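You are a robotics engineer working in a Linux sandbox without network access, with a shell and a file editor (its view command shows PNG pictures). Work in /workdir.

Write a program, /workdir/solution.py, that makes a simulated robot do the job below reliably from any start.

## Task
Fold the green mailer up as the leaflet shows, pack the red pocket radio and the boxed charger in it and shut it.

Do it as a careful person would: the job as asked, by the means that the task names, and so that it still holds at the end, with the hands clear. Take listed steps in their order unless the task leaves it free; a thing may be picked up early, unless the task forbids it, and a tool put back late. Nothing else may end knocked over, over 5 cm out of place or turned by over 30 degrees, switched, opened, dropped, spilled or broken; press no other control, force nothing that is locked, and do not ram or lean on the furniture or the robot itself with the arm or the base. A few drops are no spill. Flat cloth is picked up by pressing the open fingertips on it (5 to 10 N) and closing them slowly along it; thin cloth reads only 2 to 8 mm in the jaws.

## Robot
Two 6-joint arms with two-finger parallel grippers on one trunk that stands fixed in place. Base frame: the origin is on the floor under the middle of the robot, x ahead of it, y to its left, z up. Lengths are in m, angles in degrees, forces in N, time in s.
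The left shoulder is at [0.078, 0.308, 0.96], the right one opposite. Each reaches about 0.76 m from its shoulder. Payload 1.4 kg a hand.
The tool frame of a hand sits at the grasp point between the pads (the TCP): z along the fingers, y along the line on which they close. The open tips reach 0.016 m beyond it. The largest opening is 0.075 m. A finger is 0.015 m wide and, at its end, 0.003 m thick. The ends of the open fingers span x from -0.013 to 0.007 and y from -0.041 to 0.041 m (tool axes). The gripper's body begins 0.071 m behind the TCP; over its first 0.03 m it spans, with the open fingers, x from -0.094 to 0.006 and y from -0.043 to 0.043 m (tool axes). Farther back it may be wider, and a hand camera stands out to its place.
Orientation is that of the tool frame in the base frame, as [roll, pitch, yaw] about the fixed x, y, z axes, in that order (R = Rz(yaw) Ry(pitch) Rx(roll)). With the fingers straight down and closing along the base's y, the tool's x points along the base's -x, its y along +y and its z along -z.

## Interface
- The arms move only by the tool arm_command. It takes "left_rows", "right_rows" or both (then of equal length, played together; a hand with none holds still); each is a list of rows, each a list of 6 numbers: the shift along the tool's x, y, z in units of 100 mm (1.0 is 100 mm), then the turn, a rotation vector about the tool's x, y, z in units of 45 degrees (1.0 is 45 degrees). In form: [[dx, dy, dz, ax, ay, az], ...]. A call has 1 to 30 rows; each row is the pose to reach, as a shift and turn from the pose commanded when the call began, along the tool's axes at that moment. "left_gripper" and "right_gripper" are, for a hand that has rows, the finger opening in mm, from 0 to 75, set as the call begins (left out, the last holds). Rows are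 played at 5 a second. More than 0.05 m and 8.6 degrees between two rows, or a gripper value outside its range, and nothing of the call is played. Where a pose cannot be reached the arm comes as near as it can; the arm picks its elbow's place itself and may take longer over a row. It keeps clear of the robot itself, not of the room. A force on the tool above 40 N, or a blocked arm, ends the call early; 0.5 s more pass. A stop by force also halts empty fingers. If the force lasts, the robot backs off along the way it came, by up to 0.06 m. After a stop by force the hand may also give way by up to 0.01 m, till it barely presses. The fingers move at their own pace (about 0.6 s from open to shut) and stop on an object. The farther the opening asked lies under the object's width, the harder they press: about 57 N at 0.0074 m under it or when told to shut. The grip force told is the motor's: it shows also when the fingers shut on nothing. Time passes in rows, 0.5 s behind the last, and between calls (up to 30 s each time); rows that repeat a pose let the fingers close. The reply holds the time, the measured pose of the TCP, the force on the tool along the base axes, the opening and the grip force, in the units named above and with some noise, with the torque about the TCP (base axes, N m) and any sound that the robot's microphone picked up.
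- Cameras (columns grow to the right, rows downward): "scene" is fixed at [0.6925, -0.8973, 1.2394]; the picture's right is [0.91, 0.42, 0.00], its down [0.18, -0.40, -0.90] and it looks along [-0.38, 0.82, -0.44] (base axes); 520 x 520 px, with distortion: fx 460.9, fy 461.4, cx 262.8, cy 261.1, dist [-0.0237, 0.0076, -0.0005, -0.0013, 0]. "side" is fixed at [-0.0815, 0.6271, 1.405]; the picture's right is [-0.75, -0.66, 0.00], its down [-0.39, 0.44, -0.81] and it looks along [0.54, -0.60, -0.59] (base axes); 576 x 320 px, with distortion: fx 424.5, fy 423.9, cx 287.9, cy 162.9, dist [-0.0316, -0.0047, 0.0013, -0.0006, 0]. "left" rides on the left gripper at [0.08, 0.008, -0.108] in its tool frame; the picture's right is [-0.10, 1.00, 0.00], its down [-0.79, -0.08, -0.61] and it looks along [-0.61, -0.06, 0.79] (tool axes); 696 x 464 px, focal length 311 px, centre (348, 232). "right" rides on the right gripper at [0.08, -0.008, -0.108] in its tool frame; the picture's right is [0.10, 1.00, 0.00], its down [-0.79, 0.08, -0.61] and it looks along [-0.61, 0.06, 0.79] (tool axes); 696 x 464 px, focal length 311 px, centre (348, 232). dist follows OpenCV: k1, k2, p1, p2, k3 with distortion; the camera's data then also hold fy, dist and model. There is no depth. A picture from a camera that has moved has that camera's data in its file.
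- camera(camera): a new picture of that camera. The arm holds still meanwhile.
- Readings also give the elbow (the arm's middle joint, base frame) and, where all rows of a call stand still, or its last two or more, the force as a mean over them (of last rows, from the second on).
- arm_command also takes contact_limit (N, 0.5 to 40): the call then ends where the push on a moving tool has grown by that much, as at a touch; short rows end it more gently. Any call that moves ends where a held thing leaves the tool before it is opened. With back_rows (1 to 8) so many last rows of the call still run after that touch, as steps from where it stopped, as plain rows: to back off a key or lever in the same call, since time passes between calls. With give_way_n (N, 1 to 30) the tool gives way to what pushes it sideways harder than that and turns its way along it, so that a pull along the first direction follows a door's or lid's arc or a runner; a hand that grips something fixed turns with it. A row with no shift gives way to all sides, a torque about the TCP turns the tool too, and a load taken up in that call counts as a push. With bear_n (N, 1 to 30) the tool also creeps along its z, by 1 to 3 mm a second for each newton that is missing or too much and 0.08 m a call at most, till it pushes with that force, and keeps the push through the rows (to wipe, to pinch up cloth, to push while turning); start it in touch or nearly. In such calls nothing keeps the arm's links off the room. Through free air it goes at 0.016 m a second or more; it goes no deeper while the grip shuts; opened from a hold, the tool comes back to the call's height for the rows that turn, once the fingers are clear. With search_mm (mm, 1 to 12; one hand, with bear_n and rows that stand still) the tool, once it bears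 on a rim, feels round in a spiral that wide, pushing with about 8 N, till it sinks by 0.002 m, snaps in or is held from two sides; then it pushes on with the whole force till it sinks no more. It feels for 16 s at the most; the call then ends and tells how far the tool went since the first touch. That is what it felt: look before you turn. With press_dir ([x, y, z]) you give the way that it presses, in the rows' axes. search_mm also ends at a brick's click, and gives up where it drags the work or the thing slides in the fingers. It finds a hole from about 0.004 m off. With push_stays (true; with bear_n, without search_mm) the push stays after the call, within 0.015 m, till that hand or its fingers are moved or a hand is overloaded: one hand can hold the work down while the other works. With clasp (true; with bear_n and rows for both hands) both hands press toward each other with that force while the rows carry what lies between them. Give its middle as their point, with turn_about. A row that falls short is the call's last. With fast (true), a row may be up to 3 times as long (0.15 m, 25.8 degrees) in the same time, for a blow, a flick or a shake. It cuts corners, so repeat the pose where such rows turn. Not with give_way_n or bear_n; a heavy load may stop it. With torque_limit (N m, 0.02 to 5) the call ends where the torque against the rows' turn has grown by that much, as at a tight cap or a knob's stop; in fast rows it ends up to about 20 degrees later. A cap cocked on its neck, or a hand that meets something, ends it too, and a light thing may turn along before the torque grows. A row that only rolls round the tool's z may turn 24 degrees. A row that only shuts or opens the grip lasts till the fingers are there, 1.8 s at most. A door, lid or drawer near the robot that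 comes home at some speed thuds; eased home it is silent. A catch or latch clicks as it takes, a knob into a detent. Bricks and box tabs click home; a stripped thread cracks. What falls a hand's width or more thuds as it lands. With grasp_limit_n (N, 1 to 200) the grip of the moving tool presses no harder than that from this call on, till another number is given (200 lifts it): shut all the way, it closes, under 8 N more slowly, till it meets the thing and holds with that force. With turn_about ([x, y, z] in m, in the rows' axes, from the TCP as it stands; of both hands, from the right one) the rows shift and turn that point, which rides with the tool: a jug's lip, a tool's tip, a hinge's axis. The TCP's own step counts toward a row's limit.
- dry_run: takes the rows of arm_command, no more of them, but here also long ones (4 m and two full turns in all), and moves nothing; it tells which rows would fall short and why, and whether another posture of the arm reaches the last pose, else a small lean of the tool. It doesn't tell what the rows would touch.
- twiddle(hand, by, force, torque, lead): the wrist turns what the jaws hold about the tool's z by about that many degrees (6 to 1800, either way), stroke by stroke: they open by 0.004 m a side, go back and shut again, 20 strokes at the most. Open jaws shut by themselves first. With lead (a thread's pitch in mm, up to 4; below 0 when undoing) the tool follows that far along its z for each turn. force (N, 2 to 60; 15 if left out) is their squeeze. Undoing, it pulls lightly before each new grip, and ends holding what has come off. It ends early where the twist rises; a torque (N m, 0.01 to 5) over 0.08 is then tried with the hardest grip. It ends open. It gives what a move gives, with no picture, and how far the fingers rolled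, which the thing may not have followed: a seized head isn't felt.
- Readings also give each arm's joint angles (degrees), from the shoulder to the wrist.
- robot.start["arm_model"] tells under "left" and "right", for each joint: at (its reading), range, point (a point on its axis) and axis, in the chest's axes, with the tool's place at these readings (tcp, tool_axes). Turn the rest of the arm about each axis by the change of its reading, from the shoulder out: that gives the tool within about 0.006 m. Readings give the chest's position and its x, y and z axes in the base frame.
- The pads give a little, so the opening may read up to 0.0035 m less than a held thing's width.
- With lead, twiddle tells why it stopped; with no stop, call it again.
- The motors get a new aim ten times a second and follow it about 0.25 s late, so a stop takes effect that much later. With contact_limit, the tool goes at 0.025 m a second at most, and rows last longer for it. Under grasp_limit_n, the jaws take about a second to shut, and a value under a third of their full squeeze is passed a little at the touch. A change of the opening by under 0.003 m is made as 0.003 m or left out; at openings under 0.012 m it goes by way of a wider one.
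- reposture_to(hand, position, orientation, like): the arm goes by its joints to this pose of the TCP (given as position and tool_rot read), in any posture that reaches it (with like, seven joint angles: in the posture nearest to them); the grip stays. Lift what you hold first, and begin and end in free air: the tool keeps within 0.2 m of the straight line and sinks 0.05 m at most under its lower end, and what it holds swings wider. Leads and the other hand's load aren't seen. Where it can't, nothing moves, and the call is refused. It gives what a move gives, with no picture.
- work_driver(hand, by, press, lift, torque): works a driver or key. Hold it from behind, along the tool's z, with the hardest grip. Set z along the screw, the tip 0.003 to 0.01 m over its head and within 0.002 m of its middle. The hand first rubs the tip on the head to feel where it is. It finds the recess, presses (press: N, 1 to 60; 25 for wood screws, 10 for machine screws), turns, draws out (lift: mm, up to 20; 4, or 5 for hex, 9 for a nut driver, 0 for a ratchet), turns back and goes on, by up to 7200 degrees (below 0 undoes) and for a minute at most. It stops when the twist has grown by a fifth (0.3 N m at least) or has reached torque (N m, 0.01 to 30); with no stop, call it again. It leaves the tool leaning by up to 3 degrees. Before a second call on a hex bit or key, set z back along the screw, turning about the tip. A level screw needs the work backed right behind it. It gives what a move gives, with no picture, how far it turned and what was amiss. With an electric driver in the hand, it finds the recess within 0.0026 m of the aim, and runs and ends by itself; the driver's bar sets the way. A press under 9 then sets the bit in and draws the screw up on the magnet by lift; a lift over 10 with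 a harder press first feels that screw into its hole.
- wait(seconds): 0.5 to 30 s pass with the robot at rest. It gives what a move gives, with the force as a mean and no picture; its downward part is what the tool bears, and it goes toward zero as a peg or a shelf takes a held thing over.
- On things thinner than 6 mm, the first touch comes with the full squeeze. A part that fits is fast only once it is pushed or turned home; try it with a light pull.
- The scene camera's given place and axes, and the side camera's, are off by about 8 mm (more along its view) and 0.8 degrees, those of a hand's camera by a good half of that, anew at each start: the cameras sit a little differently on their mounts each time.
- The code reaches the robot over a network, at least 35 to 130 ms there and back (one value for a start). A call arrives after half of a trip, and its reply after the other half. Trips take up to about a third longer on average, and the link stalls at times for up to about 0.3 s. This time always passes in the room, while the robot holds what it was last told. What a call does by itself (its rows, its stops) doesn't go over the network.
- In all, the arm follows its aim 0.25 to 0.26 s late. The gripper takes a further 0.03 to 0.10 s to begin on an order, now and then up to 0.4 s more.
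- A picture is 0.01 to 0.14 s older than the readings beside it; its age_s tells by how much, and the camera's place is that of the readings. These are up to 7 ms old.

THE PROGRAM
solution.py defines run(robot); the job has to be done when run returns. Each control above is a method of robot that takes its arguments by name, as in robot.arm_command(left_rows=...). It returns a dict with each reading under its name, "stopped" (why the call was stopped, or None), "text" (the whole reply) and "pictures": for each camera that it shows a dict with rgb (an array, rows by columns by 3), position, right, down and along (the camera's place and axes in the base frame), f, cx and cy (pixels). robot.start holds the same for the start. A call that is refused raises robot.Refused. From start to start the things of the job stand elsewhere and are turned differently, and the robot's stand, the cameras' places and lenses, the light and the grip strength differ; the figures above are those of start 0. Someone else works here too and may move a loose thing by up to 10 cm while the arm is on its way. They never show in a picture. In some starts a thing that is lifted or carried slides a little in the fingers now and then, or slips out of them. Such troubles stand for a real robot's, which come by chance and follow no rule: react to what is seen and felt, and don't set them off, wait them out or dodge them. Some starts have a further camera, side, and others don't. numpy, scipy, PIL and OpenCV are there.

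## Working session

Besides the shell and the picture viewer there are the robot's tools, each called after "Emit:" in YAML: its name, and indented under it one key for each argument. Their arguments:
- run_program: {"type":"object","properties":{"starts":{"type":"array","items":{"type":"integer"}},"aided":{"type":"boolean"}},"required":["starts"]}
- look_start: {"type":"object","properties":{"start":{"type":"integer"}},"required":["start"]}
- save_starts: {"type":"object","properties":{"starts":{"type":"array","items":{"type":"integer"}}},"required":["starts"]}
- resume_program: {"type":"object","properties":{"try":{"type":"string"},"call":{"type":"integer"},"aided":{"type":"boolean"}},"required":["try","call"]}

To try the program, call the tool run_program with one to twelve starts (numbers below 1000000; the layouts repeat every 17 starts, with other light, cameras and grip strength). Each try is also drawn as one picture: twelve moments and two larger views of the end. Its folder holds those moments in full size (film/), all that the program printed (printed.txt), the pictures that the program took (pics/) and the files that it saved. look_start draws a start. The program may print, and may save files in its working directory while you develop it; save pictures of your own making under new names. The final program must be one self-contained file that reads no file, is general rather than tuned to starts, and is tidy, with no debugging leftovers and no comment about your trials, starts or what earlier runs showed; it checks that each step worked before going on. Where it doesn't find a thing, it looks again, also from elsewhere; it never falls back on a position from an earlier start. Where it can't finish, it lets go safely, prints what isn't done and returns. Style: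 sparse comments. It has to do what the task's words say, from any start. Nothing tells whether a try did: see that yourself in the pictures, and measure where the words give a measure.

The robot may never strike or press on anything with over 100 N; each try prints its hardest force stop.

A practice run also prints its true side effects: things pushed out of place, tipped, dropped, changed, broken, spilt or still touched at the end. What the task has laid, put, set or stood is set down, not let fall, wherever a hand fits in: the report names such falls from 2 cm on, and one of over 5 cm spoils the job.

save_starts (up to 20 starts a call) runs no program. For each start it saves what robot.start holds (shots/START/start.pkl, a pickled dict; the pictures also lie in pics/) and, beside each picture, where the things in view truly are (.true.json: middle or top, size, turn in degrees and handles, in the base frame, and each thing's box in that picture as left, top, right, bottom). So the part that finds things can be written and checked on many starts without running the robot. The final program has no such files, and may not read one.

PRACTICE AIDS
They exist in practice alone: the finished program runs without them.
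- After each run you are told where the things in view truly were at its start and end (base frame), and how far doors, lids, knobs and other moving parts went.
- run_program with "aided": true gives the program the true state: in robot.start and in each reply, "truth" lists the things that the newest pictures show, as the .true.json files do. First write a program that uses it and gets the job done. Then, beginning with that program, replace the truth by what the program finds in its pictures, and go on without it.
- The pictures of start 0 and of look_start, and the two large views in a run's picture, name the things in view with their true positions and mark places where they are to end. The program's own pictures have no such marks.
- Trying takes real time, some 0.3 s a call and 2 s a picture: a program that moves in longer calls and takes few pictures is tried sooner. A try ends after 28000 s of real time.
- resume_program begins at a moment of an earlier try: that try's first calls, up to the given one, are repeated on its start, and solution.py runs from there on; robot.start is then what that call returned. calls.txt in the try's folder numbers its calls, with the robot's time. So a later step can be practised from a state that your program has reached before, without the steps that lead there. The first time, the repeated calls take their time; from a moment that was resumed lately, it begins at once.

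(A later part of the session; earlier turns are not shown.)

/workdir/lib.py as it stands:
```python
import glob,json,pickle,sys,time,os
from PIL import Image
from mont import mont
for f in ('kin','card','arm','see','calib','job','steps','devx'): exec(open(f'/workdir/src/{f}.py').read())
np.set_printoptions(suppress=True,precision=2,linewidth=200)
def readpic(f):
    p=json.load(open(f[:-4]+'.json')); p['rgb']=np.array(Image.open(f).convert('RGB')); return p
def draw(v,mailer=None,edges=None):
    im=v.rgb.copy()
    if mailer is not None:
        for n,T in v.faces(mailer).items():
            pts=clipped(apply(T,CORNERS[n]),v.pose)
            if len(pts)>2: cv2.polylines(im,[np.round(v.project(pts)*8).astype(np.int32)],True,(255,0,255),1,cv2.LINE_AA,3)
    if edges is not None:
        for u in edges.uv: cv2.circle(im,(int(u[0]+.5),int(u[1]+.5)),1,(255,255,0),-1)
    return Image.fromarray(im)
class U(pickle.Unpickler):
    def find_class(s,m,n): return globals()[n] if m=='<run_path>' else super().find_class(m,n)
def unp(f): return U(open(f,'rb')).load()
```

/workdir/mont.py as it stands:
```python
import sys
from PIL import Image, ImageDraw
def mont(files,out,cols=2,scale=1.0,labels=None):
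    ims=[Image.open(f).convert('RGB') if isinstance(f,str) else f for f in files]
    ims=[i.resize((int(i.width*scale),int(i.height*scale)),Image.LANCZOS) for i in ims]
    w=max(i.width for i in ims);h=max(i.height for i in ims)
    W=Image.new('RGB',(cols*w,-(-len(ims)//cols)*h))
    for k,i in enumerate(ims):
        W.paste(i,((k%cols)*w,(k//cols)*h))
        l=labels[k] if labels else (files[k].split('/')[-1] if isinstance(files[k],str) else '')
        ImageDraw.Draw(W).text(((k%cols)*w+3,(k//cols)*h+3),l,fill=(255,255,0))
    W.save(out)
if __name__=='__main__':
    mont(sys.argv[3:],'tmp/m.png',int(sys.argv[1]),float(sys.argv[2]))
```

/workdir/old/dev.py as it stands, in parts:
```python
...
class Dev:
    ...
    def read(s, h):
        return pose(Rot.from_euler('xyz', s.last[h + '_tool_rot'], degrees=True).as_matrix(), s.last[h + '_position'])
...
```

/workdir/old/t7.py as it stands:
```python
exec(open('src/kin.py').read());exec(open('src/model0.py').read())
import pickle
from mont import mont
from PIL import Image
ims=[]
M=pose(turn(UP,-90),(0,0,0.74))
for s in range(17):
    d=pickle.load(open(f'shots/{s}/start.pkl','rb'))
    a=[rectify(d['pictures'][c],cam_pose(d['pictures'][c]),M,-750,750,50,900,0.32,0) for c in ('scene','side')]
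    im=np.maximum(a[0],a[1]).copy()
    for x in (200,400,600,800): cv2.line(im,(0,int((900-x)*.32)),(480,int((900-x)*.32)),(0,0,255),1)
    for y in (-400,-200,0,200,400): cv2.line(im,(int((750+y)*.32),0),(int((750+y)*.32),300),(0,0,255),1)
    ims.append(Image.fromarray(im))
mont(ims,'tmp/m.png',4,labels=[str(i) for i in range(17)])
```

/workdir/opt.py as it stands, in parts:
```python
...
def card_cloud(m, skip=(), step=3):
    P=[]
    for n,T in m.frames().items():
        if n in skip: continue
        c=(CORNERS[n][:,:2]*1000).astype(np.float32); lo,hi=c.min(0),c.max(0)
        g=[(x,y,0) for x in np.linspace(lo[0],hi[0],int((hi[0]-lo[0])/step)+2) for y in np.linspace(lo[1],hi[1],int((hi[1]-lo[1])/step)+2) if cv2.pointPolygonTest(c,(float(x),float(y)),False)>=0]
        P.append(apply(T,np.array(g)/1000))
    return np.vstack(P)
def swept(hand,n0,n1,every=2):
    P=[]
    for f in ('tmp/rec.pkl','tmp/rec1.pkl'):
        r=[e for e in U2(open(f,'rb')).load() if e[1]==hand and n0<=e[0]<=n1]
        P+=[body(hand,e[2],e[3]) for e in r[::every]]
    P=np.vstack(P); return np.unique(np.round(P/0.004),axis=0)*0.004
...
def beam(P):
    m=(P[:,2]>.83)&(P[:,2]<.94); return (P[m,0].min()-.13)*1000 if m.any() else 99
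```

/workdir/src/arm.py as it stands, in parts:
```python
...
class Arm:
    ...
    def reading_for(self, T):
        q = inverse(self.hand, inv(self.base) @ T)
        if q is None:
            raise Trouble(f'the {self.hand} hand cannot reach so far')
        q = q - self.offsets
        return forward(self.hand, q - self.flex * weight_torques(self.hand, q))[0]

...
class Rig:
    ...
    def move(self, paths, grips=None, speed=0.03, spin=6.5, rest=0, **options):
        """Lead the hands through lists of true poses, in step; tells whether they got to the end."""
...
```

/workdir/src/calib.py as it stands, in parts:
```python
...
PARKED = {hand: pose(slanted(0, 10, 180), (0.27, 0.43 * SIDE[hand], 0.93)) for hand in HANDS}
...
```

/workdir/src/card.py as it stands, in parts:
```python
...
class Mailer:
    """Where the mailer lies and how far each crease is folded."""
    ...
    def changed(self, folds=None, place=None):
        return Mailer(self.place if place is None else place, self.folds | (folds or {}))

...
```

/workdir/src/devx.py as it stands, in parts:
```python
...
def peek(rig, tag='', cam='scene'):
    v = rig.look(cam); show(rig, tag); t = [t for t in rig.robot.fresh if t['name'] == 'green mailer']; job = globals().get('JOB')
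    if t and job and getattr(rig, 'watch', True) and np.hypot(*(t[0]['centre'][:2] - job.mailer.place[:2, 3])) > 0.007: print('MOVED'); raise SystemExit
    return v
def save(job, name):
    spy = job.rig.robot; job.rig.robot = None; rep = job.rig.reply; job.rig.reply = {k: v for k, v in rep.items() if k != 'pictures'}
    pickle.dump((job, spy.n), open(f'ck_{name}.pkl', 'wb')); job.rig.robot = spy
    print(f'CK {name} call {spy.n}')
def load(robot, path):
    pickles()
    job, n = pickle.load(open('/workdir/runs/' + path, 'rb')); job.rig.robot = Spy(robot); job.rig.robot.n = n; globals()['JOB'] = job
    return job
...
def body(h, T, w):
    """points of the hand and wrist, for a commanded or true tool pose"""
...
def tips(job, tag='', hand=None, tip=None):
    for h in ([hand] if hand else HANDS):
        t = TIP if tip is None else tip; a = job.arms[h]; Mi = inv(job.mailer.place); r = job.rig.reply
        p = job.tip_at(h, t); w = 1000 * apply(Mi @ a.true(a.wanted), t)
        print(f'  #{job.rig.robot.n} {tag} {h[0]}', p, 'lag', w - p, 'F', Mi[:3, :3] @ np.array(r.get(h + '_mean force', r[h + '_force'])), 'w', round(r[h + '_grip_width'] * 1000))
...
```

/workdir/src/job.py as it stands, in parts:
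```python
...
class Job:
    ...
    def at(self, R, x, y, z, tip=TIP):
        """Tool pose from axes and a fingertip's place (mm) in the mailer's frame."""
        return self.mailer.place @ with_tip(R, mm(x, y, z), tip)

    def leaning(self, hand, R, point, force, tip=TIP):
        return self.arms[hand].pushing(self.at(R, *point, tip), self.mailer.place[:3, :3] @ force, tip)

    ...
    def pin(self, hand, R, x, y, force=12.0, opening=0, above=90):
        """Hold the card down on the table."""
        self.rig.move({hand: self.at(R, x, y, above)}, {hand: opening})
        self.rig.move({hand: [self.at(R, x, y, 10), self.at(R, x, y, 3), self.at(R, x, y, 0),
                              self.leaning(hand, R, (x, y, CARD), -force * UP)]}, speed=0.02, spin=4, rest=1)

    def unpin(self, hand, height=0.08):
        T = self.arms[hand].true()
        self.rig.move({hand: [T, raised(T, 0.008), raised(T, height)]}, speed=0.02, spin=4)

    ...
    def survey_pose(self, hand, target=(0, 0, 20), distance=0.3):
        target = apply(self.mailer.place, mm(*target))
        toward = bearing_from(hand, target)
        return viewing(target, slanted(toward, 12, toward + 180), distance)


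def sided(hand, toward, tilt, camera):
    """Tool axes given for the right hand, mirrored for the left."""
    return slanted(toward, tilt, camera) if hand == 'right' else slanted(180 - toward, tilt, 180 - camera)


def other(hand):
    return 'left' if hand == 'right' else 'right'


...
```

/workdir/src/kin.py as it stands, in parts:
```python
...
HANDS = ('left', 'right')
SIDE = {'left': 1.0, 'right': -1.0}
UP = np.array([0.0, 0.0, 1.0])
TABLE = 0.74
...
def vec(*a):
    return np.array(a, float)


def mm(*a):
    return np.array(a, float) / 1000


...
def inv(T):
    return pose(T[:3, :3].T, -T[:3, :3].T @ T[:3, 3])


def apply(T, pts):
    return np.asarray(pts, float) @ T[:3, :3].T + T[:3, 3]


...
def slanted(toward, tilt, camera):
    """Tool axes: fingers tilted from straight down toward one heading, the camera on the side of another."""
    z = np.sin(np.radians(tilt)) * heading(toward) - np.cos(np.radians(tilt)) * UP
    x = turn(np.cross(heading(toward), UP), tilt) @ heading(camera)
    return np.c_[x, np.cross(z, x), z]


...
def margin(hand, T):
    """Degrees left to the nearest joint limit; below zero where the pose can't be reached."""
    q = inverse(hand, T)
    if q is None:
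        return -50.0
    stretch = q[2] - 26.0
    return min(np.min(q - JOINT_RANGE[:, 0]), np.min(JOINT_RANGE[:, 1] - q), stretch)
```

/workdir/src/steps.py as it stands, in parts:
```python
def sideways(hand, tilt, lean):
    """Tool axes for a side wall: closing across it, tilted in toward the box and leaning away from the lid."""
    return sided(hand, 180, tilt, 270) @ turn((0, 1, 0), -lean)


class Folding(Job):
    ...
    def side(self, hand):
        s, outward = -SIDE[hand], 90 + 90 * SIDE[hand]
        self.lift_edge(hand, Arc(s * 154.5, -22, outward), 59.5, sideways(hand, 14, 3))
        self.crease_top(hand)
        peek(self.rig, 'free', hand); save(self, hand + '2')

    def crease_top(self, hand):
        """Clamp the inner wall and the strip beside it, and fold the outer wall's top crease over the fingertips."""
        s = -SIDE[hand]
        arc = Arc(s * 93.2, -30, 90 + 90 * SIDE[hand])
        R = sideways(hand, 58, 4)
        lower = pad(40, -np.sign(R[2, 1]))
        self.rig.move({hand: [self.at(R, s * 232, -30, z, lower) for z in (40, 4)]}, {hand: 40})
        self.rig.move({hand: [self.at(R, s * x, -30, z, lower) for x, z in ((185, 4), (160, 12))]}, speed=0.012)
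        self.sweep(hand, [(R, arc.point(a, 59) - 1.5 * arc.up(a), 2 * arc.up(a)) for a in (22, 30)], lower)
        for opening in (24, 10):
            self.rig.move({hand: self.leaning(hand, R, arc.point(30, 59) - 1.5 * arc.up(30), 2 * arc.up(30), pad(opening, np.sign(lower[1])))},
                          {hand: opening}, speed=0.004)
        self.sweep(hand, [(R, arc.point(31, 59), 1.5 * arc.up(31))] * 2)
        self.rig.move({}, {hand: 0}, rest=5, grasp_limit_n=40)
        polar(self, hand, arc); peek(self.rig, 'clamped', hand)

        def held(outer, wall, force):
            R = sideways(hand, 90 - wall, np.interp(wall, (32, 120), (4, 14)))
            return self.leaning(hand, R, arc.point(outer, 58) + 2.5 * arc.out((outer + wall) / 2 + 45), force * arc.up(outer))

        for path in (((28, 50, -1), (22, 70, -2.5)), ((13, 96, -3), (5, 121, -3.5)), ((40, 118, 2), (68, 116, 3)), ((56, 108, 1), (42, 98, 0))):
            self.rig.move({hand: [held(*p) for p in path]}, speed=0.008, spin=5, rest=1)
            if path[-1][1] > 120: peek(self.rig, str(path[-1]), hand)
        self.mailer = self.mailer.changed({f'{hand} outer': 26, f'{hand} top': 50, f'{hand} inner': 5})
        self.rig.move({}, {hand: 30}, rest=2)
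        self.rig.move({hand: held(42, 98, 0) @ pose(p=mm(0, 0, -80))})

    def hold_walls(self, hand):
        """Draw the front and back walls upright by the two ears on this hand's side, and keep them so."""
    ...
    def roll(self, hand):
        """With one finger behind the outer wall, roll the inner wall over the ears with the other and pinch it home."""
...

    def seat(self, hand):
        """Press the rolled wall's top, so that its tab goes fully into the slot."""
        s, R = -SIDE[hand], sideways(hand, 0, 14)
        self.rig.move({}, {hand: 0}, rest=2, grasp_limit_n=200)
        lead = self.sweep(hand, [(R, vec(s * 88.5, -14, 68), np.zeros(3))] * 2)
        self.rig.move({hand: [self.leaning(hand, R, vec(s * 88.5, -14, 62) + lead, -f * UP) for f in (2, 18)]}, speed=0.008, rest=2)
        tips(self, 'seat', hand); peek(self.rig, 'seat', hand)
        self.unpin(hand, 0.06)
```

```bash
cd /workdir; cat src/devx.py; for f in x1 x2 x3 x6 x8; do echo "#### $f"; cat src/$f.py; done; cat chk.sh build.sh dry.py
```

```text
# ---------------- development only
import os, pickle, time, sys, types
def pickles():
    if __name__ != '__main__':
        m = types.ModuleType(__name__); m.__dict__.update(globals()); sys.modules[__name__] = m
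np.set_printoptions(suppress=True, precision=1, linewidth=200)
class Spy:
    def __init__(s, robot):
        pickles(); s.r = robot; s.start = robot.start; s.Refused = robot.Refused; s.n = 0; s.truth = {}; s.log = []; s.note(robot.start); s.fresh = []
    def note(s, r):
        s.fresh = r.get('truth') or []
        for t in s.fresh: s.truth[t['name'].replace('green mailer ', '')] = t
    def __getattr__(s, name):
        if name.startswith('__'): raise AttributeError(name)
        f = getattr(s.r, name)
        def call(**kw):
            r = f(**kw); s.n += 1
            if name == 'camera': s.note(r)
            if r.get('stopped'): print(f'  #{s.n} STOP', r['stopped'][:100])
            for l in r['text'].split('\n'):
                if any(w in l for w in ('sound', 'hear', 'short', 'near', 'click', 'micro')): print(f'  #{s.n}', l[:150])
            return r
        return call
def show(rig, tag=''):
    o = []
    for t in rig.robot.fresh:
        n = t['name']
        if n == 'green mailer': o.append(f"M{t['centre']} y{t['yaw']} t{t['tilt']}")
        elif 'moves' in t and abs(t['now']) > 0.6: o.append(''.join(w[0] for w in n.split()[2:]) + (n.split()[2][1] if len(n.split()) == 3 else '') + f"={t['now']:.0f}")
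    print(f'  #{rig.robot.n}', tag, ' '.join(o))
def peek(rig, tag='', cam='scene'):
    v = rig.look(cam); show(rig, tag); t = [t for t in rig.robot.fresh if t['name'] == 'green mailer']; job = globals().get('JOB')
    if t and job and getattr(rig, 'watch', True) and np.hypot(*(t[0]['centre'][:2] - job.mailer.place[:2, 3])) > 0.007: print('MOVED'); raise SystemExit
    return v
def save(job, name):
    spy = job.rig.robot; job.rig.robot = None; rep = job.rig.reply; job.rig.reply = {k: v for k, v in rep.items() if k != 'pictures'}
    pickle.dump((job, spy.n), open(f'ck_{name}.pkl', 'wb')); job.rig.robot = spy
    print(f'CK {name} call {spy.n}')
def load(robot, path):
    pickles()
    job, n = pickle.load(open('/workdir/runs/' + path, 'rb')); job.rig.robot = Spy(robot); job.rig.robot.n = n; globals()['JOB'] = job
    return job
BALLS = np.array([(0, 0, 8, 8), (-8, 0, -20, 19), (-18, 0, -45, 27), (-55, 0, -58, 27), (-20, 0, -86, 43), (-68, 0, -86, 43), (-44, 0, -130, 36), (-44, 0, -170, 38), (-44, 0, -210, 38), (45, 0, -110, 22), (88, 0, -117, 29)]) / 1000
def cloud(w):
    P = []
    for z in np.arange(-71, -4, 6.):
        x0 = np.interp(z, [-71, -60, 16], [-90, -80, -5]); t = np.interp(z, [-60, -20, 0, 16], [26, 10, 5.5, 3])
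        for s in (1, -1):
            P += [(x, s * (w / 2 + y), z) for x in np.linspace(x0, 7, 5) for y in (0, t)]
    P += [(x, y, z) for x in np.linspace(-94, 6, 7) for y in np.linspace(-43, 43, 6) for z in (-71, -86, -101)]
    P += [(-44 + 32 * np.cos(a), 32 * np.sin(a), z) for a in np.arange(0, 6.2, .7) for z in np.arange(-110, -200, -15)]
    P += [(x, y, z) for x in (20, 40) for y in (-15, 15) for z in (-100, -125)]
    P += [(x, y, z) for x in (62, 85, 106) for y in (-24, 0, 24) for z in (-96, -118, -140)]
    return np.array(P) / 1000
def _cyl(c, a, r, t0, t1):
    a = vec(*a); u = unit(np.cross(a, (0.3, 0.5, 0.8))); v = np.cross(a, u)
    return [vec(*c) + t * a + k * r * (np.cos(b) * u + np.sin(b) * v) for t in np.linspace(t0, t1, max(2, int((t1 - t0) / 14))) for b in np.arange(0, 6.2, .45) for k in ((1, .5) if t in (t0, t1) else (1,))]
L4 = np.array(_cyl((399, 0, 324), (0, 0, 1), 33, 30, 88) + _cyl((325, 0, 324), (0, 1, 0), 34, -38, 38) + _cyl((365, 0, 324), (0, 1, 0), 22, -38, 38)) / 1000
L3 = np.array(_cyl((325, 0, 324), unit((-245, 0, -60)), 32, 20, 250)) / 1000
def body(h, T, w):
    """points of the hand and wrist, for a commanded or true tool pose"""
    q = inverse(h, T); P = [apply(T, cloud(w))]
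    if q is not None:
        F = np.eye(4); o = vec(0, 0.3 * SIDE[h], 0.96)
        for j, ((p, a), d) in enumerate(zip(joint_lines(h)[:4], q - HOME)):
            F = F @ about(p, a, d)
            if j == 2: P.append(apply(F, L3 + o))
        P.append(apply(F, L4 + o))
    return np.vstack(P)
def card_gap(m, pts):
    out = {}
    for n, T in m.frames().items():
        q = apply(inv(T), pts); near = np.abs(q[:, 2]) < 0.03; c = (CORNERS[n][:, :2] * 1000).astype(np.float32)
        d = [np.hypot(max(0, -cv2.pointPolygonTest(c, (float(p[0] * 1000), float(p[1] * 1000)), True)), p[2] * 1000) for p in q[near]]
        if d: out[n] = min(d) - 1.35
    return out
LEAFLET = [0.528, 0.13]
def leaflet_gap(P, foot=None):
    x0, y0 = foot or LEAFLET; z = P[:, 2] - TABLE
    front = (x0 - P[:, 0]) * 0.808 + z * 0.589
    return 1000 * np.linalg.norm(np.maximum(np.c_[front, y0 - P[:, 1], z - 0.27], 0), axis=1).min()
class Fake:
    """offline stand-in that goes where it is told, and reports tight spots"""
    Refused = RuntimeError
    def __init__(s, job):
        s.job = job; s.start = job.rig.reply; s.T = {h: job.arms[h].sent for h in HANDS}; s.n = 0; s.fresh = []; s.truth = {}
    def reply(s):
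        r = dict(s.start); r['stopped'] = None
        for h in HANDS:
            r[h + '_position'] = s.T[h][:3, 3]; r[h + '_tool_rot'] = Rot.from_matrix(s.T[h][:3, :3]).as_euler('xyz', degrees=True); r[h + '_grip_width'] = s.job.arms[h].opening / 1000
        return r
    def arm_command(s, **kw):
        s.n += 1; B = dict(s.T); worst = {}
        def low(k, v, lim):
            if v < lim: worst[k] = min(worst.get(k, 1e9), round(float(v)))
        for i in range(len(kw.get('left_rows') or kw['right_rows'])):
            true = {}
            for h in HANDS:
                a = s.job.arms[h]
                if h + '_rows' in kw:
                    r = np.array(kw[h + '_rows'][i]); T = B[h] @ pose(Rot.from_rotvec(np.radians(45 * r[3:])).as_matrix(), r[:3] / 10)
                    d, g = gap(s.T[h], T); k = 3 if kw.get('fast') else 1
                    if d > 0.05 * k or g > 8.6 * k: print('ROW TOO LONG', s.n, h, d, g)
                    s.__dict__.setdefault('rec', []).append((s.n, h, T, a.opening, s.job.mailer.changed()))
                    s.T[h] = T; low(h[0] + 'joint', margin(h, T), 4)
                T = a.true(s.T[h]); tip = apply(T, TIP)[2] - TABLE
                if tip < 0: T = raised(T, -tip)
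                true[h] = T; P = body(h, T, a.opening)
                if h + '_rows' in kw:
                    if tip > -0.004: low(h[0] + 'table', (P[P[:, 2] > -1][120:, 2].min() - TABLE) * 1000, 8)
                    Q = body(h, s.T[h], a.opening); m = (Q[:, 2] > .83) & (Q[:, 2] < .94)
                    if m.any(): low(h[0] + 'beam', (Q[m, 0].min() - .13) * 1000, 20)
                    low(h[0] + 'leaflet', leaflet_gap(P), 25)
                    if getattr(s, 'card', 0) and tip > -0.004:
                        for n, v in card_gap(s.job.mailer, P).items(): low(h[0] + ':' + n, v, 4)
            from scipy.spatial import cKDTree
            cl, cr = (body(h, s.T[h], s.job.arms[h].opening) for h in HANDS)
            dd, ii = cKDTree(cl).query(cr); j = dd.argmin()
            if dd[j] * 1000 < min(20, worst.get('hands', 99)): worst['where'] = (i, (apply(inv(s.T['left']), cl[ii[j]]) * 1000).round().tolist(), (apply(inv(s.T['right']), cr[j]) * 1000).round().tolist())
            low('hands', dd[j] * 1000, 20)
        if worst: print(f'  #{s.n}', worst)
        return s.reply()
    def wait(s, **kw): s.n += 1; return s.reply()
def offline(job):
    job.rig.robot = Fake(job); job.rig.look = lambda c: None
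    return job
def tips(job, tag='', hand=None, tip=None):
    for h in ([hand] if hand else HANDS):
        t = TIP if tip is None else tip; a = job.arms[h]; Mi = inv(job.mailer.place); r = job.rig.reply
        p = job.tip_at(h, t); w = 1000 * apply(Mi @ a.true(a.wanted), t)
        print(f'  #{job.rig.robot.n} {tag} {h[0]}', p, 'lag', w - p, 'F', Mi[:3, :3] @ np.array(r.get(h + '_mean force', r[h + '_force'])), 'w', round(r[h + '_grip_width'] * 1000))
def begin(robot, count=5):
    job = Job(Spy(robot))
    for h in HANDS: job.rig.settle(h)
    job.rig.move(PARKED)
    place, share = find_blank([View(robot.start['pictures'][c], c) for c in ('scene', 'left', 'right')])
    job.cal = Calibration(job.rig); job.mailer = Mailer(job.cal.survey(place, count))
    print('blank', job.mailer.place[:2, 3] * 1000, round(yaw_of(job.mailer.place), 1), 'rms', np.sqrt(np.mean(job.cal.fit.fun[40:] ** 2)).round(2))
    return job
def cheat(job):
    t = job.rig.robot.truth['green mailer']; job.mailer = Mailer(on_table(*t['centre'][:2], t['yaw']))
def polar(job, hand, arc):
    p = job.tip_at(hand) - arc.origin; u = p @ arc.out(0)
    tips(job, f'r{np.hypot(u, p[2]):.0f} a{np.degrees(np.arctan2(p[2], u)):.0f}', hand)
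LONG = {'front': 'front wall', 'back': 'back wall', 'tuck': 'tuck flap'}
def truth_name(c):
    return LONG.get(c) or c.replace('outer', 'outer wall').replace('inner', 'inner wall').replace('top', 'wall top').replace('wing', 'lid wing')
def seen(job, creases, n):
    tr = getattr(job.rig.robot, 'truth', {}); t = tr.get('green mailer')
    print(f'  #{job.rig.robot.n} SEEN', job.mailer.place[:2, 3] * 1000, round(yaw_of(job.mailer.place), 1), 'n', n, 'true', t and (t['centre'][:2], t['yaw']),
          *[f"{c}={job.mailer.folds[c]:.0f}({tr.get(truth_name(c), {}).get('now')})" for c in creases])
_play = Rig.play
def _strict(self, rows, grips, options):
    ok = _play(self, rows, grips, options)
    if not ok and 'contact_limit' not in options and 'grasp_limit_n' not in options and not getattr(self, 'lenient', False):
        peek(self, 'ABORT'); raise SystemExit
    return ok
Rig.play = _strict
#### x1
def run(robot):
    rig = Rig(Spy(robot)); log = []
    play = rig.play
    def spy(rows, grips, options):
        before = {h: rig.arms[h].wanted for h in rows}
        ok = play(rows, grips, options)
        for h in rows: log.append((h, [inverse(h, T) for T in [before[h]] + rows[h]], inverse(h, rig.arms[h].read)))
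        return ok
    rig.play = spy
    for h in HANDS:
        rig.settle(h)
    print(rig.reply['text'][:300])
    rig.move(PARKED)
    place, share = find_blank([View(robot.start['pictures'][c], c) for c in ('scene', 'left', 'right')])
    cal = Calibration(rig); t = time.process_time()
    P = cal.survey(place, 8)
    print(P[:3, 3] * 1000, yaw_of(P), rig.robot.truth['green mailer'], len(cal.sights), len(cal.views), time.process_time() - t)
    print(cal.errors); print('rms', np.sqrt(np.mean(cal.fit.fun[40:] ** 2)))
    cal.rig = None
    pickle.dump((log, cal.sights, cal.corners, cal.views, cal.errors, P), open('cal.pkl', 'wb'))
#### x2
def run(robot):
    job = load(robot, '019_start13/ck_A.pkl'); rig = job.rig
    front, back = Arc(20, -51.4, -90), Arc(0, 51.4, 90)
    F = lambda *a: job.behind('left', front, 0, *a)
    B = lambda *a: job.behind('right', back, 0, *a)
    def go(hand, arc, p, speed=0.008, cam=None):
        rig.move({hand: [job.behind(hand, arc, 0, *a) for a in p]}, speed=speed, rest=1); polar(job, hand, arc); peek(rig, str(p[-1]), cam or hand)
    rig.move({'left': job.at(slanted(90, 5, 0), 20, -100, 80)}, {'left': 60})
    job.pin('right', slanted(-90, 45, 0), 20, 75, 20)
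    job.raise_edge('left', Arc(20, 51.4, -90), 0, 160.8, 42, 10, 2.5)
    peek(rig, 'off', 'left')
    rig.move({'left': [job.at(slanted(90, 30, 0), 20, -135, 70), F(6, 85, 58)]}, {'left': 0})
    rig.move({'left': [F(4, 70, 58), F(4, 46, 58)]}, speed=0.015)
    job.unpin('right', 0.06)
    job.pin('right', slanted(-90, 30, 0), 20, 5, 20, above=70); peek(rig, 'pinned', 'left')
    go('left', front, [(15, 48, 58, 5), (30, 48, 58, 6), (45, 48, 58, 5)])
    rig.move({'left': [F(20, 48, 58), F(15, 80, 58), job.at(slanted(90, 56, 0), 0, -110, 60)]}); peek(rig, 'off', 'left')
    job.unpin('right', 0.10)
    job.pin('left', slanted(90, 55, 0), 0, -25, 18, above=30); peek(rig, 'pinned', 'right')
    save(job, 'V')
    rig.move({'right': [job.at(slanted(-90, 30, 0), 0, 250, 130), B(8, 245, 58)]})
    rig.move({'right': [B(4, 225, 58), B(4, 185, 58)]}); peek(rig, 'under', 'right')
    go('right', back, [(15, 180, 65, 1), (30, 150, 72, 1.5), (45, 100, 70, 2.5)], 0.012)
    go('right', back, [(60, 60, 62, 4), (75, 46, 55, 5), (90, 46, 45, 5)], cam='scene')
    go('right', back, [(110, 46, 30, 5), (135, 46, 20, 5)], cam='scene')
    T = job.arms['left'].true()
    rig.move({'left': [T, raised(T, 0.005), job.at(slanted(90, 55, 0), 0, -110, 32), job.at(slanted(90, 50, 0), 0, -200, 50)]}); peek(rig, 'unpinned')
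    for p in ((148, 45, 10, 10), (155, 45, 5, 15), (158, 45, 5, 20)):
        go('right', back, [p], cam='scene')
    rig.move({'right': [B(145, 46, 10, 5), B(120, 46, 25, 2), B(90, 46, 45, 0), B(60, 60, 50, 0), B(50, 150, 35)]}, speed=0.02, rest=1)
    peek(rig, 'released', 'left'); save(job, 'back')
#### x3
def ear(job, hand, wall):
    rig = job.rig; s = -SIDE[hand]; name = f'{hand} {wall} ear'
    if wall == 'back':
        plan = [(-12, 180, 55, 270, 0), (10, 180, 55, 270, 2), (35, 175, 55, 265, 2), (60, 160, 52, 250, 1.5), (90, 140, 48, 230, 1.5), (120, 128, 45, 218, 1.5), (145, 125, 45, 215, 1.5), (165, 125, 45, 215, 1.5)]
    else:
        plan = [(-12, 160, 32, 340, 0), (10, 160, 32, 340, 2), (35, 165, 32, 345, 2), (60, 170, 32, 350, 1.5), (90, 172, 34, 352, 1.5), (120, 174, 36, 354, 1.5), (145, 176, 38, 356, 1.5), (165, 176, 38, 356, 1.5)]
    y = 73 if wall == 'back' else -73
    P = lambda a, toward, tilt, cam, f, r=37: job.against(hand, sided(hand, toward, tilt, cam), name, {name: a}, s * (90 + r), y, f)
    first = P(-35, *plan[0][1:])
    side = pose(p=job.mailer.place[:3, :3] @ mm(s * 50, 0, 50))
    rig.move({hand: [raised(side @ first, 0.04), side @ first, first]}, {hand: 0})
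    for part in (plan[:3], plan[3:5], plan[5:]):
        rig.move({hand: [P(*a) for a in part]}, speed=0.008, rest=1)
        job.mailer = job.mailer.changed({name: part[-1][0] - 20})
    peek(rig, f'{name} {part[-1][0]}', other(hand))
    back = [P(a, t, ti, c, 0) for a, t, ti, c, f in plan[:2:-1]]
    job.mailer = job.mailer.changed({name: 85})
    rig.move({hand: back + [side @ back[-1]]}, speed=0.02); peek(rig, 'off', other(hand))
def run(robot):
    job = load(robot, '026_start13/ck_back.pkl'); rig = job.rig
    job.mailer = job.mailer.changed({'back': 80, 'front': 18, 'left back ear': -8, 'right back ear': -8})
    front = Arc(22, -51.4, -90)
    F = lambda *a: job.behind('left', front, 0, *a)
    over = slanted(180, 22, 0)
    rig.move({'right': [job.at(over, 0, 150, 235), job.at(over, -20, -15, 235)], 'left': [job.at(slanted(90, 30, 0), 0, -160, 120), job.at(slanted(110, 25, 0), 0, -160, 130)]})
    job.observe(('back', 'front'))
    job.pin('right', slanted(240, 10, 0), -22, 10, 20, above=150)
    rig.move({'left': [job.at(slanted(90, 45, 0), 22, -135, 50), F(6, 80, 58)]}, {'left': 0})
    rig.move({'left': [F(6, 46, 58)]}, speed=0.015)
    R = slanted(90, 57, 0)
    lead = job.sweep('left', [front.push(R, a, 48, f) for a, f in ((20, 3), (35, 5), (50, 6), (65, 6), (80, 6), (95, 6), (110, 6), (122, 6), (134, 6))])
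    polar(job, 'left', front); print(lead); peek(rig, 'swept', 'left')
    lead = job.sweep('left', [front.push(R, a, 48, f) for a, f in ((143, 10), (148, 15), (150, 16))])
    polar(job, 'left', front); print(lead); peek(rig, 'pressed', 'left')
    rig.move({'left': [F(135, 46, 52, 3), F(100, 46, 55, 1), F(60, 55, 50), F(55, 120, 40)]}, speed=0.02)
    job.unpin('right', 0.10); job.mailer = job.mailer.changed({'front': 80, 'left front ear': -8, 'right front ear': -8})
    rig.move({'right': job.at(slanted(180, 15, 0), 40, -40, 110), 'left': job.at(slanted(110, 25, 0), 0, -190, 130)})
    job.observe(('back', 'front'))
    save(job, 'walls')
    point, normal = job.spot('front', {}, 50, -51.4 - 28)
    R = turn((1, 0, 0), 90 - job.mailer.folds['front']) @ slanted(180, 18, 0)
    rig.move({'right': job.at(R, *(point - 70 * R[:, 2])), 'left': PARKED['left']}, {'right': 30})
    rig.move({'right': job.at(R, *point)}, speed=0.02)
    rig.move({}, {'right': 0}, grasp_limit_n=20, rest=4)
    grip = inv(job.mailer.place) @ job.arms['right'].true(); goal = on_table(0.38, -0.03, -90)
    rig.move({'right': [blend(job.mailer.place, goal, t) @ grip for t in np.linspace(0, 1, 7)[1:]]}, spin=5, rest=2)
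    job.mailer = job.mailer.changed(place=job.arms['right'].true() @ inv(grip)); job.mailer.place = on_table(*job.mailer.place[:2, 3], yaw_of(job.mailer.place))
    rig.move({}, {'right': 30}, rest=3)
    rig.move({'right': [job.at(R, *(point - 70 * R[:, 2])), job.survey_pose('right', (90, -20, 20))], 'left': [PARKED['left'], job.survey_pose('left', (-90, -20, 20))]}, {'left': 75, 'right': 75})
    job.observe(); save(job, 'B')
    for hand in ('right', 'left'):
        s = -SIDE[hand]
        job.pin(other(hand), sided(hand, 75, 30, 260), -55 * s, 0, 18, above=100)
        ear(job, hand, 'back'); ear(job, hand, 'front')
        job.unpin(other(hand), 0.1)
        rig.move(PARKED)
    rig.move({h: job.survey_pose(h, (-SIDE[h] * 90, -20, 20)) for h in HANDS}, {'left': 75, 'right': 75})
    job.observe(); save(job, 'ears')
#### x6
def run(robot):
    job = load(robot, '032_start13/ck_B.pkl'); rig = job.rig; job.__class__ = Folding
    job.mailer = job.mailer.changed({'back': 74})
    for hand in ('left', 'right'):
        s = -SIDE[hand]
        rig.move(PARKED)
        job.pin(other(hand), sided(hand, 61, 25, 280), -40 * s, -9, 20, above=100)
        job.ear(hand, 'back'); job.ear(hand, 'front')
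        if hand == 'left': job.unpin(other(hand), 0.1)
    job.press_up('right', 'front'); job.press_up('right', 'back')
    job.mailer = job.mailer.changed({'back': 83, 'front': 81}); peek(rig, 'up', 'right')
    save(job, 'ears')
    job.side('right')
#### x8
def run(robot):
    job = load(robot, '037_start13/ck_ears.pkl'); rig = job.rig; job.__class__ = Folding
    job.side('right')
    job.unpin('left', 0.11); job.hold_walls('left')
    job.roll('right'); job.seat('right')
    job.unpin('left', 0.05); rig.move({'left': [job.at(slanted(0, 40, 0), -150, -20, 130), PARKED['left']]}); peek(rig, 'right done', 'right'); save(job, 'right')
    job.pin('right', sided('left', 61, 25, 280), 40, -9, 20, above=100)
    job.side('left'); job.roll('left'); job.seat('left'); job.unpin('right', 0.11)
    rig.move({h: job.survey_pose(h, (-SIDE[h] * 60, -20, 20)) for h in HANDS}, {'left': 75, 'right': 75})
    peek(rig, 'done', 'left'); peek(rig, 'done', 'right'); save(job, 'box')
#!/bin/bash
# chk.sh xN : build and dry-run with and without force feed-forward
cd /workdir; ./build.sh src/{kin,card,arm,see,calib,job,steps,devx,$1}.py
FF=1 python3 dry.py 2>&1 | grep -E '\{|Error|Trouble|LONG|File' | cut -c1-170 > tmp/a.txt &
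python3 dry.py card 2>&1 | grep -E '\{|Error|LONG' | cut -c1-170 > tmp/b.txt; wait
cat tmp/a.txt; echo --; cat tmp/b.txt
#!/bin/bash
cd /workdir; cat "$@" > solution.py; python3 -m py_compile solution.py
# offline dry run of solution.py from its checkpoint
import sys
exec(open('solution.py').read())
class U(pickle.Unpickler):
    def find_class(s,m,n): return globals()[n] if m=='<run_path>' else super().find_class(m,n)
def load(robot,path):
    job,n=U(open('/workdir/runs/'+path,'rb')).load(); offline(job); job.rig.robot.n=n; job.rig.robot.card=len(sys.argv)>1; globals()['JOB']=job; return job
def peek(rig,tag="",*a,**k): print("  #%d"%rig.robot.n,tag)
def tips(*a,**k): pass
def save(job,tag): print("  #%d save"%job.rig.robot.n,tag)
DRY=True
if not os.environ.get("FF"): Arm.pushing=lambda s,T,f,p=None: T
def polar(*a): pass
run(None)
pickle.dump(JOB.rig.robot.rec,open('tmp/rec%s.pkl'%os.environ.get('FF',''),'wb'))
```

```bash
cd /workdir; sed -i "s/job.pin('right', sided('left', 61, 25, 280), 40, -9, 20, above=100)/job.pin('right', slanted(184, 36, 268), 30, 24, 20, above=100)/" src/x8.py; ./chk.sh x8
```

```text
  #242 {'ljoint': 3}
  #243 {'ljoint': 4}
  #244 {'ljoint': 4}
  #245 {'ljoint': 4}
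  #246 {'ljoint': 4}
  #247 {'ljoint': 4}
  #266 {'ljoint': 4}
--
  #235 {'r:front': 3, 'r:right front ear': -1}
  #236 {'r:right front ear': 4}
  #238 {'r:right inner': -1}
  #240 {'l:left front ear': 1}
  #242 {'ljoint': 3, 'l:left wing': 1}
  #243 {'ljoint': 4, 'l:left front ear': 2, 'l:left back ear': 2, 'l:left wing': 0}
  #244 {'ljoint': 4, 'l:left wing': 4}
  #245 {'ljoint': 4, 'l:left front ear': 1, 'l:left back ear': 0, 'l:left wing': -1}
  #246 {'ljoint': 4, 'l:left front ear': 1, 'l:left back ear': 0, 'l:left wing': -1}
  #247 {'ljoint': 4, 'l:left front ear': 1, 'l:left back ear': 0}
  #249 {'r:right inner': -1}
  #250 {'r:right inner': -1, 'r:right top': 3}
  #251 {'r:right top': -1, 'r:right inner': -1}
  #252 {'r:right inner': -1}
  #253 {'r:right front ear': 4}
  #254 {'r:right front ear': 2}
  #255 {'r:right front ear': 1}
  #256 {'r:right front ear': 1}
  #257 {'r:right front ear': -1}
  #258 {'r:right front ear': -1}
  #266 {'ljoint': 4, 'l:left front ear': 0, 'l:left back ear': 0, 'l:left wing': 3}
  #268 {'r:tuck': -1, 'r:lid': -1, 'r:right wing': -1}
  #269 {'r:lid': -1, 'r:tuck': -1, 'r:right wing': -1, 'r:back': -1, 'r:right top': 3, 'r:right inner': 1, 'r:right back ear': -1, 'r:right outer': 0}
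  #289 {'l:front': 3, 'l:left front ear': -1}
  #292 {'l:left inner': -1}
  #295 {'l:left inner': -1}
  #296 {'l:left inner': -1, 'l:left top': 3}
  #297 {'l:left top': -1, 'l:left inner': -1}
  #298 {'l:left inner': -1}
  #300 {'l:left front ear': 3}
  #301 {'l:left front ear': 0}
  #302 {'l:left front ear': 1}
  #303 {'l:left front ear': -1}
  #304 {'l:left front ear': -1}
  #312 {'r:back': -1, 'r:lid': -1, 'r:right back ear': 0, 'r:right outer': -1, 'r:right inner': 0, 'r:right wing': -1, 'r:right top': -1, 'r:tuck': -1}
  #313 {'r:tuck': -1, 'r:right wing': 1}
```

```bash
cd /workdir; cat opt.py t7.py
```

```text
from lib import *
from scipy.spatial import cKDTree
from scipy.optimize import differential_evolution
def card_cloud(m, skip=(), step=3):
    P=[]
    for n,T in m.frames().items():
        if n in skip: continue
        c=(CORNERS[n][:,:2]*1000).astype(np.float32); lo,hi=c.min(0),c.max(0)
        g=[(x,y,0) for x in np.linspace(lo[0],hi[0],int((hi[0]-lo[0])/step)+2) for y in np.linspace(lo[1],hi[1],int((hi[1]-lo[1])/step)+2) if cv2.pointPolygonTest(c,(float(x),float(y)),False)>=0]
        P.append(apply(T,np.array(g)/1000))
    return np.vstack(P)
def swept(hand,n0,n1,every=2):
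    P=[]
    for f in ('tmp/rec.pkl','tmp/rec1.pkl'):
        r=[e for e in U2(open(f,'rb')).load() if e[1]==hand and n0<=e[0]<=n1]
        P+=[body(hand,e[2],e[3]) for e in r[::every]]
    P=np.vstack(P); return np.unique(np.round(P/0.004),axis=0)*0.004
class U2(pickle.Unpickler):
    def find_class(s,m,n): return globals()[n] if m in('<run_path>','__main__') else super().find_class(m,n)
def beam(P):
    m=(P[:,2]>.83)&(P[:,2]<.94); return (P[m,0].min()-.13)*1000 if m.any() else 99
from opt import *
job=unp('runs/037_start13/ck_ears.pkl')[0]; a=job.arms['right']; M=job.mailer.place
F={'front':85,'back':85,**{f'{h} {w} ear':90 for h in HANDS for w in('front','back')}}
card=cKDTree(card_cloud(Mailer(M,F|{'right outer':90,'right top':90,'right inner':90}),('base',)))
L=cKDTree(swept('left',272,306))
def parts(x):
    R=slanted(*x[2:]); T=job.at(R,x[0],x[1],2.7)
    if margin('right',T)<0: return dict(j=-50)
    C=a.reading_for(job.leaning('right',R,(x[0],x[1],2.7),-20*UP)); B,Bc,Br=body('right',T,0),body('right',C,0),body('right',a.reading_for(T),0)
    return dict(card=card.query(B)[0].min()*1000+6,hands=min(L.query(Bc)[0].min(),L.query(Br)[0].min())*1000-12,table=(B[120:,2].min()-TABLE)*1000-3,beam=beam(Bc)-40,j=margin('right',C))
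r=differential_evolution(lambda x:-min(parts(x).values()),[(15,42),(-35,38),(40,200),(0,55),(200,380)],maxiter=35,popsize=10,seed=1,polish=False)
print(r.x.round(),{k:round(v) for k,v in parts(r.x).items()})
for x in [(40,-9,119,25,260),(40,5,125,30,260),(40,10,130,32,255)]: print(x,{k:round(v) for k,v in parts(x).items()})
```

```bash
cd /workdir; sed -i "s/job.pin('right', slanted(184, 36, 268), 30, 24, 20, above=100)/job.pin('right', sided('left', 61, 25, 280), 40, -9, 20, above=100)/" src/x8.py; ./chk.sh x8 | grep -E 'hands|--|r:' | tail -40
```

```text
  #289 {'where': (11, [-84.0, -85.0, -165.0], [-87.0, 83.0, -159.0]), 'hands': 7}
  #290 {'where': (2, [-86.0, -83.0, -179.0], [-99.0, 70.0, -196.0]), 'hands': 3}
--
  #235 {'r:front': 3, 'r:right front ear': -1}
  #236 {'r:right front ear': 4}
  #238 {'r:right inner': -1}
  #249 {'r:right inner': -1}
  #250 {'r:right inner': -1, 'r:right top': 3}
  #251 {'r:right top': -1, 'r:right inner': -1}
  #252 {'r:right inner': -1}
  #253 {'r:right front ear': 4}
  #254 {'r:right front ear': 2}
  #255 {'r:right front ear': 1}
  #256 {'r:right front ear': 1}
  #257 {'r:right front ear': -1}
  #258 {'r:right front ear': -1}
  #289 {'where': (10, [-112.0, -56.0, -199.0], [-76.0, 66.0, -145.0]), 'hands': 4, 'l:front': 3, 'l:left front ear': -1}
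  #290 {'where': (6, [-113.0, -55.0, -180.0], [-98.0, 71.0, -176.0]), 'hands': 1}
  #291 {'where': (0, [-92.0, -78.0, -189.0], [-82.0, 59.0, -195.0]), 'hands': 3}
  #303 {'l:left front ear': -1, 'where': (0, [-94.0, -77.0, -146.0], [-71.0, 71.0, -172.0]), 'hands': 18}
  #304 {'l:left front ear': -1, 'where': (6, [-89.0, -82.0, -161.0], [-57.0, 58.0, -172.0]), 'hands': 13}
  #305 {'where': (0, [-89.0, -82.0, -161.0], [-57.0, 58.0, -172.0]), 'hands': 12}
```

```bash
cd /workdir; cat lib.py | head -30; cat >> opt.py <<'EOF'
from scipy.spatial import ConvexHull
_H={}
def hulls(w):
    if w not in _H:
        parts=[]
        for s in (1,-1):
            parts.append([(x,s*(w/2+y),z) for z,x0,t in ((16,-5,3),(-60,-80,26),(-71,-90,26)) for x in (x0,7) for y in (0,t)])
        parts.append([(x,y,z) for x in (-94,6) for y in (-43,43) for z in (-71,-101)])
        parts.append([(x,y,z) for x in (62,106) for y in (-26,26) for z in (-96,-140)])
        parts.append([(x,y,z) for x in (6,62) for y in (-15,15) for z in (-100,-125)])
        parts.append([(-44+34*np.cos(a),34*np.sin(a),z) for a in np.arange(0,6.2,.52) for z in (-101,-200)])
        _H[w]=[np.unique(ConvexHull(np.array(p,float)).equations.round(5),axis=0) for p in parts]
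    return _H[w]
def sdist(T,w,P):
    """signed distance (mm) from points to the hand"""
    q=apply(inv(T),P)*1000
    return min((q@E[:,:3].T+E[:,3]).max(1).min() for E in hulls(w))
EOF
cat > t7.py <<'EOF'
from opt import *
job=unp('runs/037_start13/ck_ears.pkl')[0]; a=job.arms['right']; M=job.mailer.place
F={'front':85,'back':85,**{f'{h} {w} ear':90 for h in HANDS for w in('front','back')}}
card=card_cloud(Mailer(M,F|{'right outer':90,'right top':90,'right inner':90}),('base','left outer','left inner','left top'),4)
L=cKDTree(swept('left',272,306))
def parts(x):
    R=slanted(*x[2:]); T=job.at(R,x[0],x[1],2.7)
    if margin('right',T)<0: return dict(j=-50)
    C=a.reading_for(job.leaning('right',R,(x[0],x[1],2.7),-20*UP)); B,Bc,Br=body('right',T,0),body('right',C,0),body('right',a.reading_for(T),0)
    return dict(card=sdist(T,0,card)*3+4,hands=min(L.query(Bc)[0].min(),L.query(Br)[0].min())*1000-12,table=(B[120:,2].min()-TABLE)*1000-3,beam=beam(Bc)-40,j=margin('right',C))
r=differential_evolution(lambda x:-min(parts(x).values()),[(-10,42),(-35,38),(40,200),(0,55),(200,380)],maxiter=35,popsize=10,seed=1,polish=False)
print(r.x.round(),{k:round(v) for k,v in parts(r.x).items()})
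for x in [(40,-9,119,25,260),(25,-9,150,30,260),(20,-9,150,35,270)]: print(x,{k:round(v) for k,v in parts(x).items()})
EOF
time python3 t7.py
```

```text
import glob,json,pickle,sys,time,os
from PIL import Image
from mont import mont
for f in ('kin','card','arm','see','calib','job','steps','devx'): exec(open(f'/workdir/src/{f}.py').read())
np.set_printoptions(suppress=True,precision=2,linewidth=200)
def readpic(f):
    p=json.load(open(f[:-4]+'.json')); p['rgb']=np.array(Image.open(f).convert('RGB')); return p
def draw(v,mailer=None,edges=None):
    im=v.rgb.copy()
    if mailer is not None:
        for n,T in v.faces(mailer).items():
            pts=clipped(apply(T,CORNERS[n]),v.pose)
            if len(pts)>2: cv2.polylines(im,[np.round(v.project(pts)*8).astype(np.int32)],True,(255,0,255),1,cv2.LINE_AA,3)
    if edges is not None:
        for u in edges.uv: cv2.circle(im,(int(u[0]+.5),int(u[1]+.5)),1,(255,255,0),-1)
    return Image.fromarray(im)
class U(pickle.Unpickler):
    def find_class(s,m,n): return globals()[n] if m=='<run_path>' else super().find_class(m,n)
def unp(f): return U(open(f,'rb')).load()
[ 23. -21. 158.  31. 266.] {'card': 6, 'hands': 4, 'table': 13, 'beam': 23, 'j': 49}
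(40, -9, 119, 25, 260) {'card': 25, 'hands': -11, 'table': 15, 'beam': 27, 'j': 47}
(25, -9, 150, 30, 260) {'card': -3, 'hands': 0, 'table': 14, 'beam': 30, 'j': 49}
(20, -9, 150, 35, 270) {'card': -4, 'hands': 0, 'table': 12, 'beam': 41, 'j': 46}
real	0m30.737s
user	0m30.448s
sys	0m0.150s
```

```bash
cd /workdir; sed -i "s/((40, 118, 2), (68, 116, 3)), ((56, 108, 1), (42, 98, 0))/((25, 90, 1.5), (45, 92, 3.5), (60, 100, 4.5)), ((50, 97, 1), (38, 90, 0))/; s/held(42, 98, 0) @/held(38, 90, 0) @/" src/steps.py; ./chk.sh x8 | grep -E 'hands|--' | tail -40; time python3 t7.py
```

```text
  #289 {'where': (11, [-84.0, -85.0, -165.0], [-87.0, 83.0, -159.0]), 'hands': 7}
  #290 {'where': (0, [-89.0, -81.0, -178.0], [-91.0, 78.0, -187.0]), 'hands': 14}
--
  #289 {'where': (10, [-112.0, -56.0, -199.0], [-76.0, 66.0, -145.0]), 'hands': 4, 'l:front': 3, 'l:left front ear': -1}
  #290 {'where': (0, [-113.0, -54.0, -199.0], [-85.0, 84.0, -158.0]), 'hands': 4}
  #303 {'l:left front ear': -1, 'where': (0, [-94.0, -77.0, -146.0], [-71.0, 71.0, -172.0]), 'hands': 18}
  #304 {'l:left front ear': -1, 'where': (6, [-89.0, -82.0, -161.0], [-57.0, 58.0, -172.0]), 'hands': 13}
  #305 {'where': (0, [-89.0, -82.0, -161.0], [-57.0, 58.0, -172.0]), 'hands': 12}
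[ 29. -17. 140.  31. 259.] {'card': 5, 'hands': 5, 'table': 13, 'beam': 13, 'j': 42}
(40, -9, 119, 25, 260) {'card': 25, 'hands': -9, 'table': 15, 'beam': 27, 'j': 47}
(25, -9, 150, 30, 260) {'card': -3, 'hands': 0, 'table': 14, 'beam': 30, 'j': 49}
(20, -9, 150, 35, 270) {'card': -4, 'hands': 1, 'table': 12, 'beam': 41, 'j': 46}
real	0m33.845s
user	0m33.957s
sys	0m0.068s
```

```bash
cd /workdir; python3 - <<'EOF'
s=open('src/steps.py').read()
a=s.index("        for path in (((28, 50, -1)"); b=s.index("        self.mailer = self.mailer.changed({f'{hand} outer': 26")
s=s[:a]+'''        self.stand_by(other(hand))
        self.rig.move({hand: [held(*p) for p in ((28, 50, -1), (22, 70, -2.5), (13, 96, -3), (5, 121, -3.5))]}, speed=0.008, spin=5, rest=2)
        peek(self.rig, 'top', hand)
        self.rig.move({hand: [held(8, 100, -1), held(12, 75, 0)]}, speed=0.008, spin=5)
        self.pin_base(other(hand))
        self.rig.move({hand: [held(*p) for p in ((25, 80, 2.5), (45, 90, 3.5), (62, 102, 4.5))]}, speed=0.008, spin=5, rest=2)
        peek(self.rig, 'outer', hand)
        self.rig.move({hand: [held(50, 97, 1), held(38, 90, 0)]}, speed=0.008, spin=5)
'''+s[b:]
a=s.index("    def seat(self")
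s=s[:a]+'''    def seat(self, hand):
        """Lay the side of the shut fingers on the rolled wall's top and press."""
        s, R = -SIDE[hand], sideways(hand, 68, 4)
        flank = mm(-8, -9 * np.sign(R[2, 1]), -4)
        self.rig.move({hand: [self.at(sideways(hand, 30, 10), s * 110, -14, 100), self.at(R, s * 88, -6, 75, flank)]}, {hand: 0}, grasp_limit_n=200)
        self.rig.move({hand: [self.leaning(hand, R, vec(s * 88, -6, 60), -f * UP, flank) for f in (1, 14)]}, speed=0.012, spin=4, rest=1)
        tips(self, 'seat', hand, flank); peek(self.rig, 'seat', hand)

    def pin_base(self, hand):
        self.pin(hand, sided(other(hand), 52, 27, 280), -SIDE[hand] * 33, -12, 20, above=80)

    def stand_by(self, hand):
        self.unpin(hand, 0.075)
        self.rig.move({hand: self.at(sided(other(hand), 40, 33, 280), -SIDE[hand] * 70, -20, 90)})
'''
open('src/steps.py','w').write(s)
EOF
cat > src/x8.py <<'EOF'
def run(robot):
    job = load(robot, '037_start13/ck_ears.pkl'); rig = job.rig; job.__class__ = Folding
    job.side('right')
    job.stand_by('left'); job.hold_walls('left')
    job.roll('right')
    job.unpin('left', 0.05); rig.move({'left': [job.at(slanted(0, 40, 0), -150, -20, 130), PARKED['left']]}); peek(rig, 'right done', 'right'); save(job, 'right')
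    job.pin_base('right')
    job.side('left'); job.stand_by('right'); job.seat('right'); job.roll('left'); job.seat('left'); job.unpin('right', 0.08); job.unpin('left', 0.08)
    rig.move({h: job.survey_pose(h, (-SIDE[h] * 60, -20, 20)) for h in HANDS}, {'left': 75, 'right': 75})
    peek(rig, 'done', 'left'); peek(rig, 'done', 'right'); save(job, 'box')
EOF
./chk.sh x8 | grep -v -E "^ *#[0-9]+ \{'[lr]:(right|left) (inner|top|front ear)': -?[0-9]+(, '[lr]:(right|left) (inner|top)': -?[0-9]+)?\}"
```

```text
  #247 {'ljoint': 3}
  #248 {'ljoint': 4}
  #249 {'ljoint': 4}
  #250 {'ljoint': 4}
  #251 {'ljoint': 4}
  #252 {'ljoint': 4}
  #266 {'ljoint': 4}
  #318 {'ltable': 7}
--
  #236 {'r:front': 3, 'r:right front ear': -1}
  #247 {'ljoint': 3, 'l:left wing': 1}
  #248 {'ljoint': 4, 'l:left front ear': 2, 'l:left back ear': 2, 'l:left wing': 0}
  #249 {'ljoint': 4, 'l:left wing': 4}
  #250 {'ljoint': 4, 'l:left front ear': 1, 'l:left back ear': 0, 'l:left wing': -1}
  #251 {'ljoint': 4, 'l:left front ear': 1, 'l:left back ear': 0, 'l:left wing': -1}
  #252 {'ljoint': 4, 'l:left front ear': 1, 'l:left back ear': 0}
  #266 {'ljoint': 4, 'l:left front ear': 0, 'l:left back ear': 0, 'l:left wing': 3}
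  #269 {'r:right outer': 4}
  #290 {'l:front': 3, 'l:left front ear': -1}
  #293 {'r:right outer': 4}
  #294 {'where': (9, [-92.0, -80.0, -157.0], [-85.0, 85.0, -170.0]), 'hands': 19}
  #301 {'r:right outer': 2, 'r:right top': 1, 'r:right inner': 1, 'r:right wing': 2}
  #316 {'l:left wing': 2, 'l:left outer': 2, 'l:left top': 1, 'l:left inner': 1}
  #317 {'r:right outer': 1, 'r:right top': 0, 'r:right inner': 1, 'r:right wing': 1}
  #318 {'l:left outer': 2, 'l:left top': 1, 'l:left inner': 1, 'l:left wing': 0}
```

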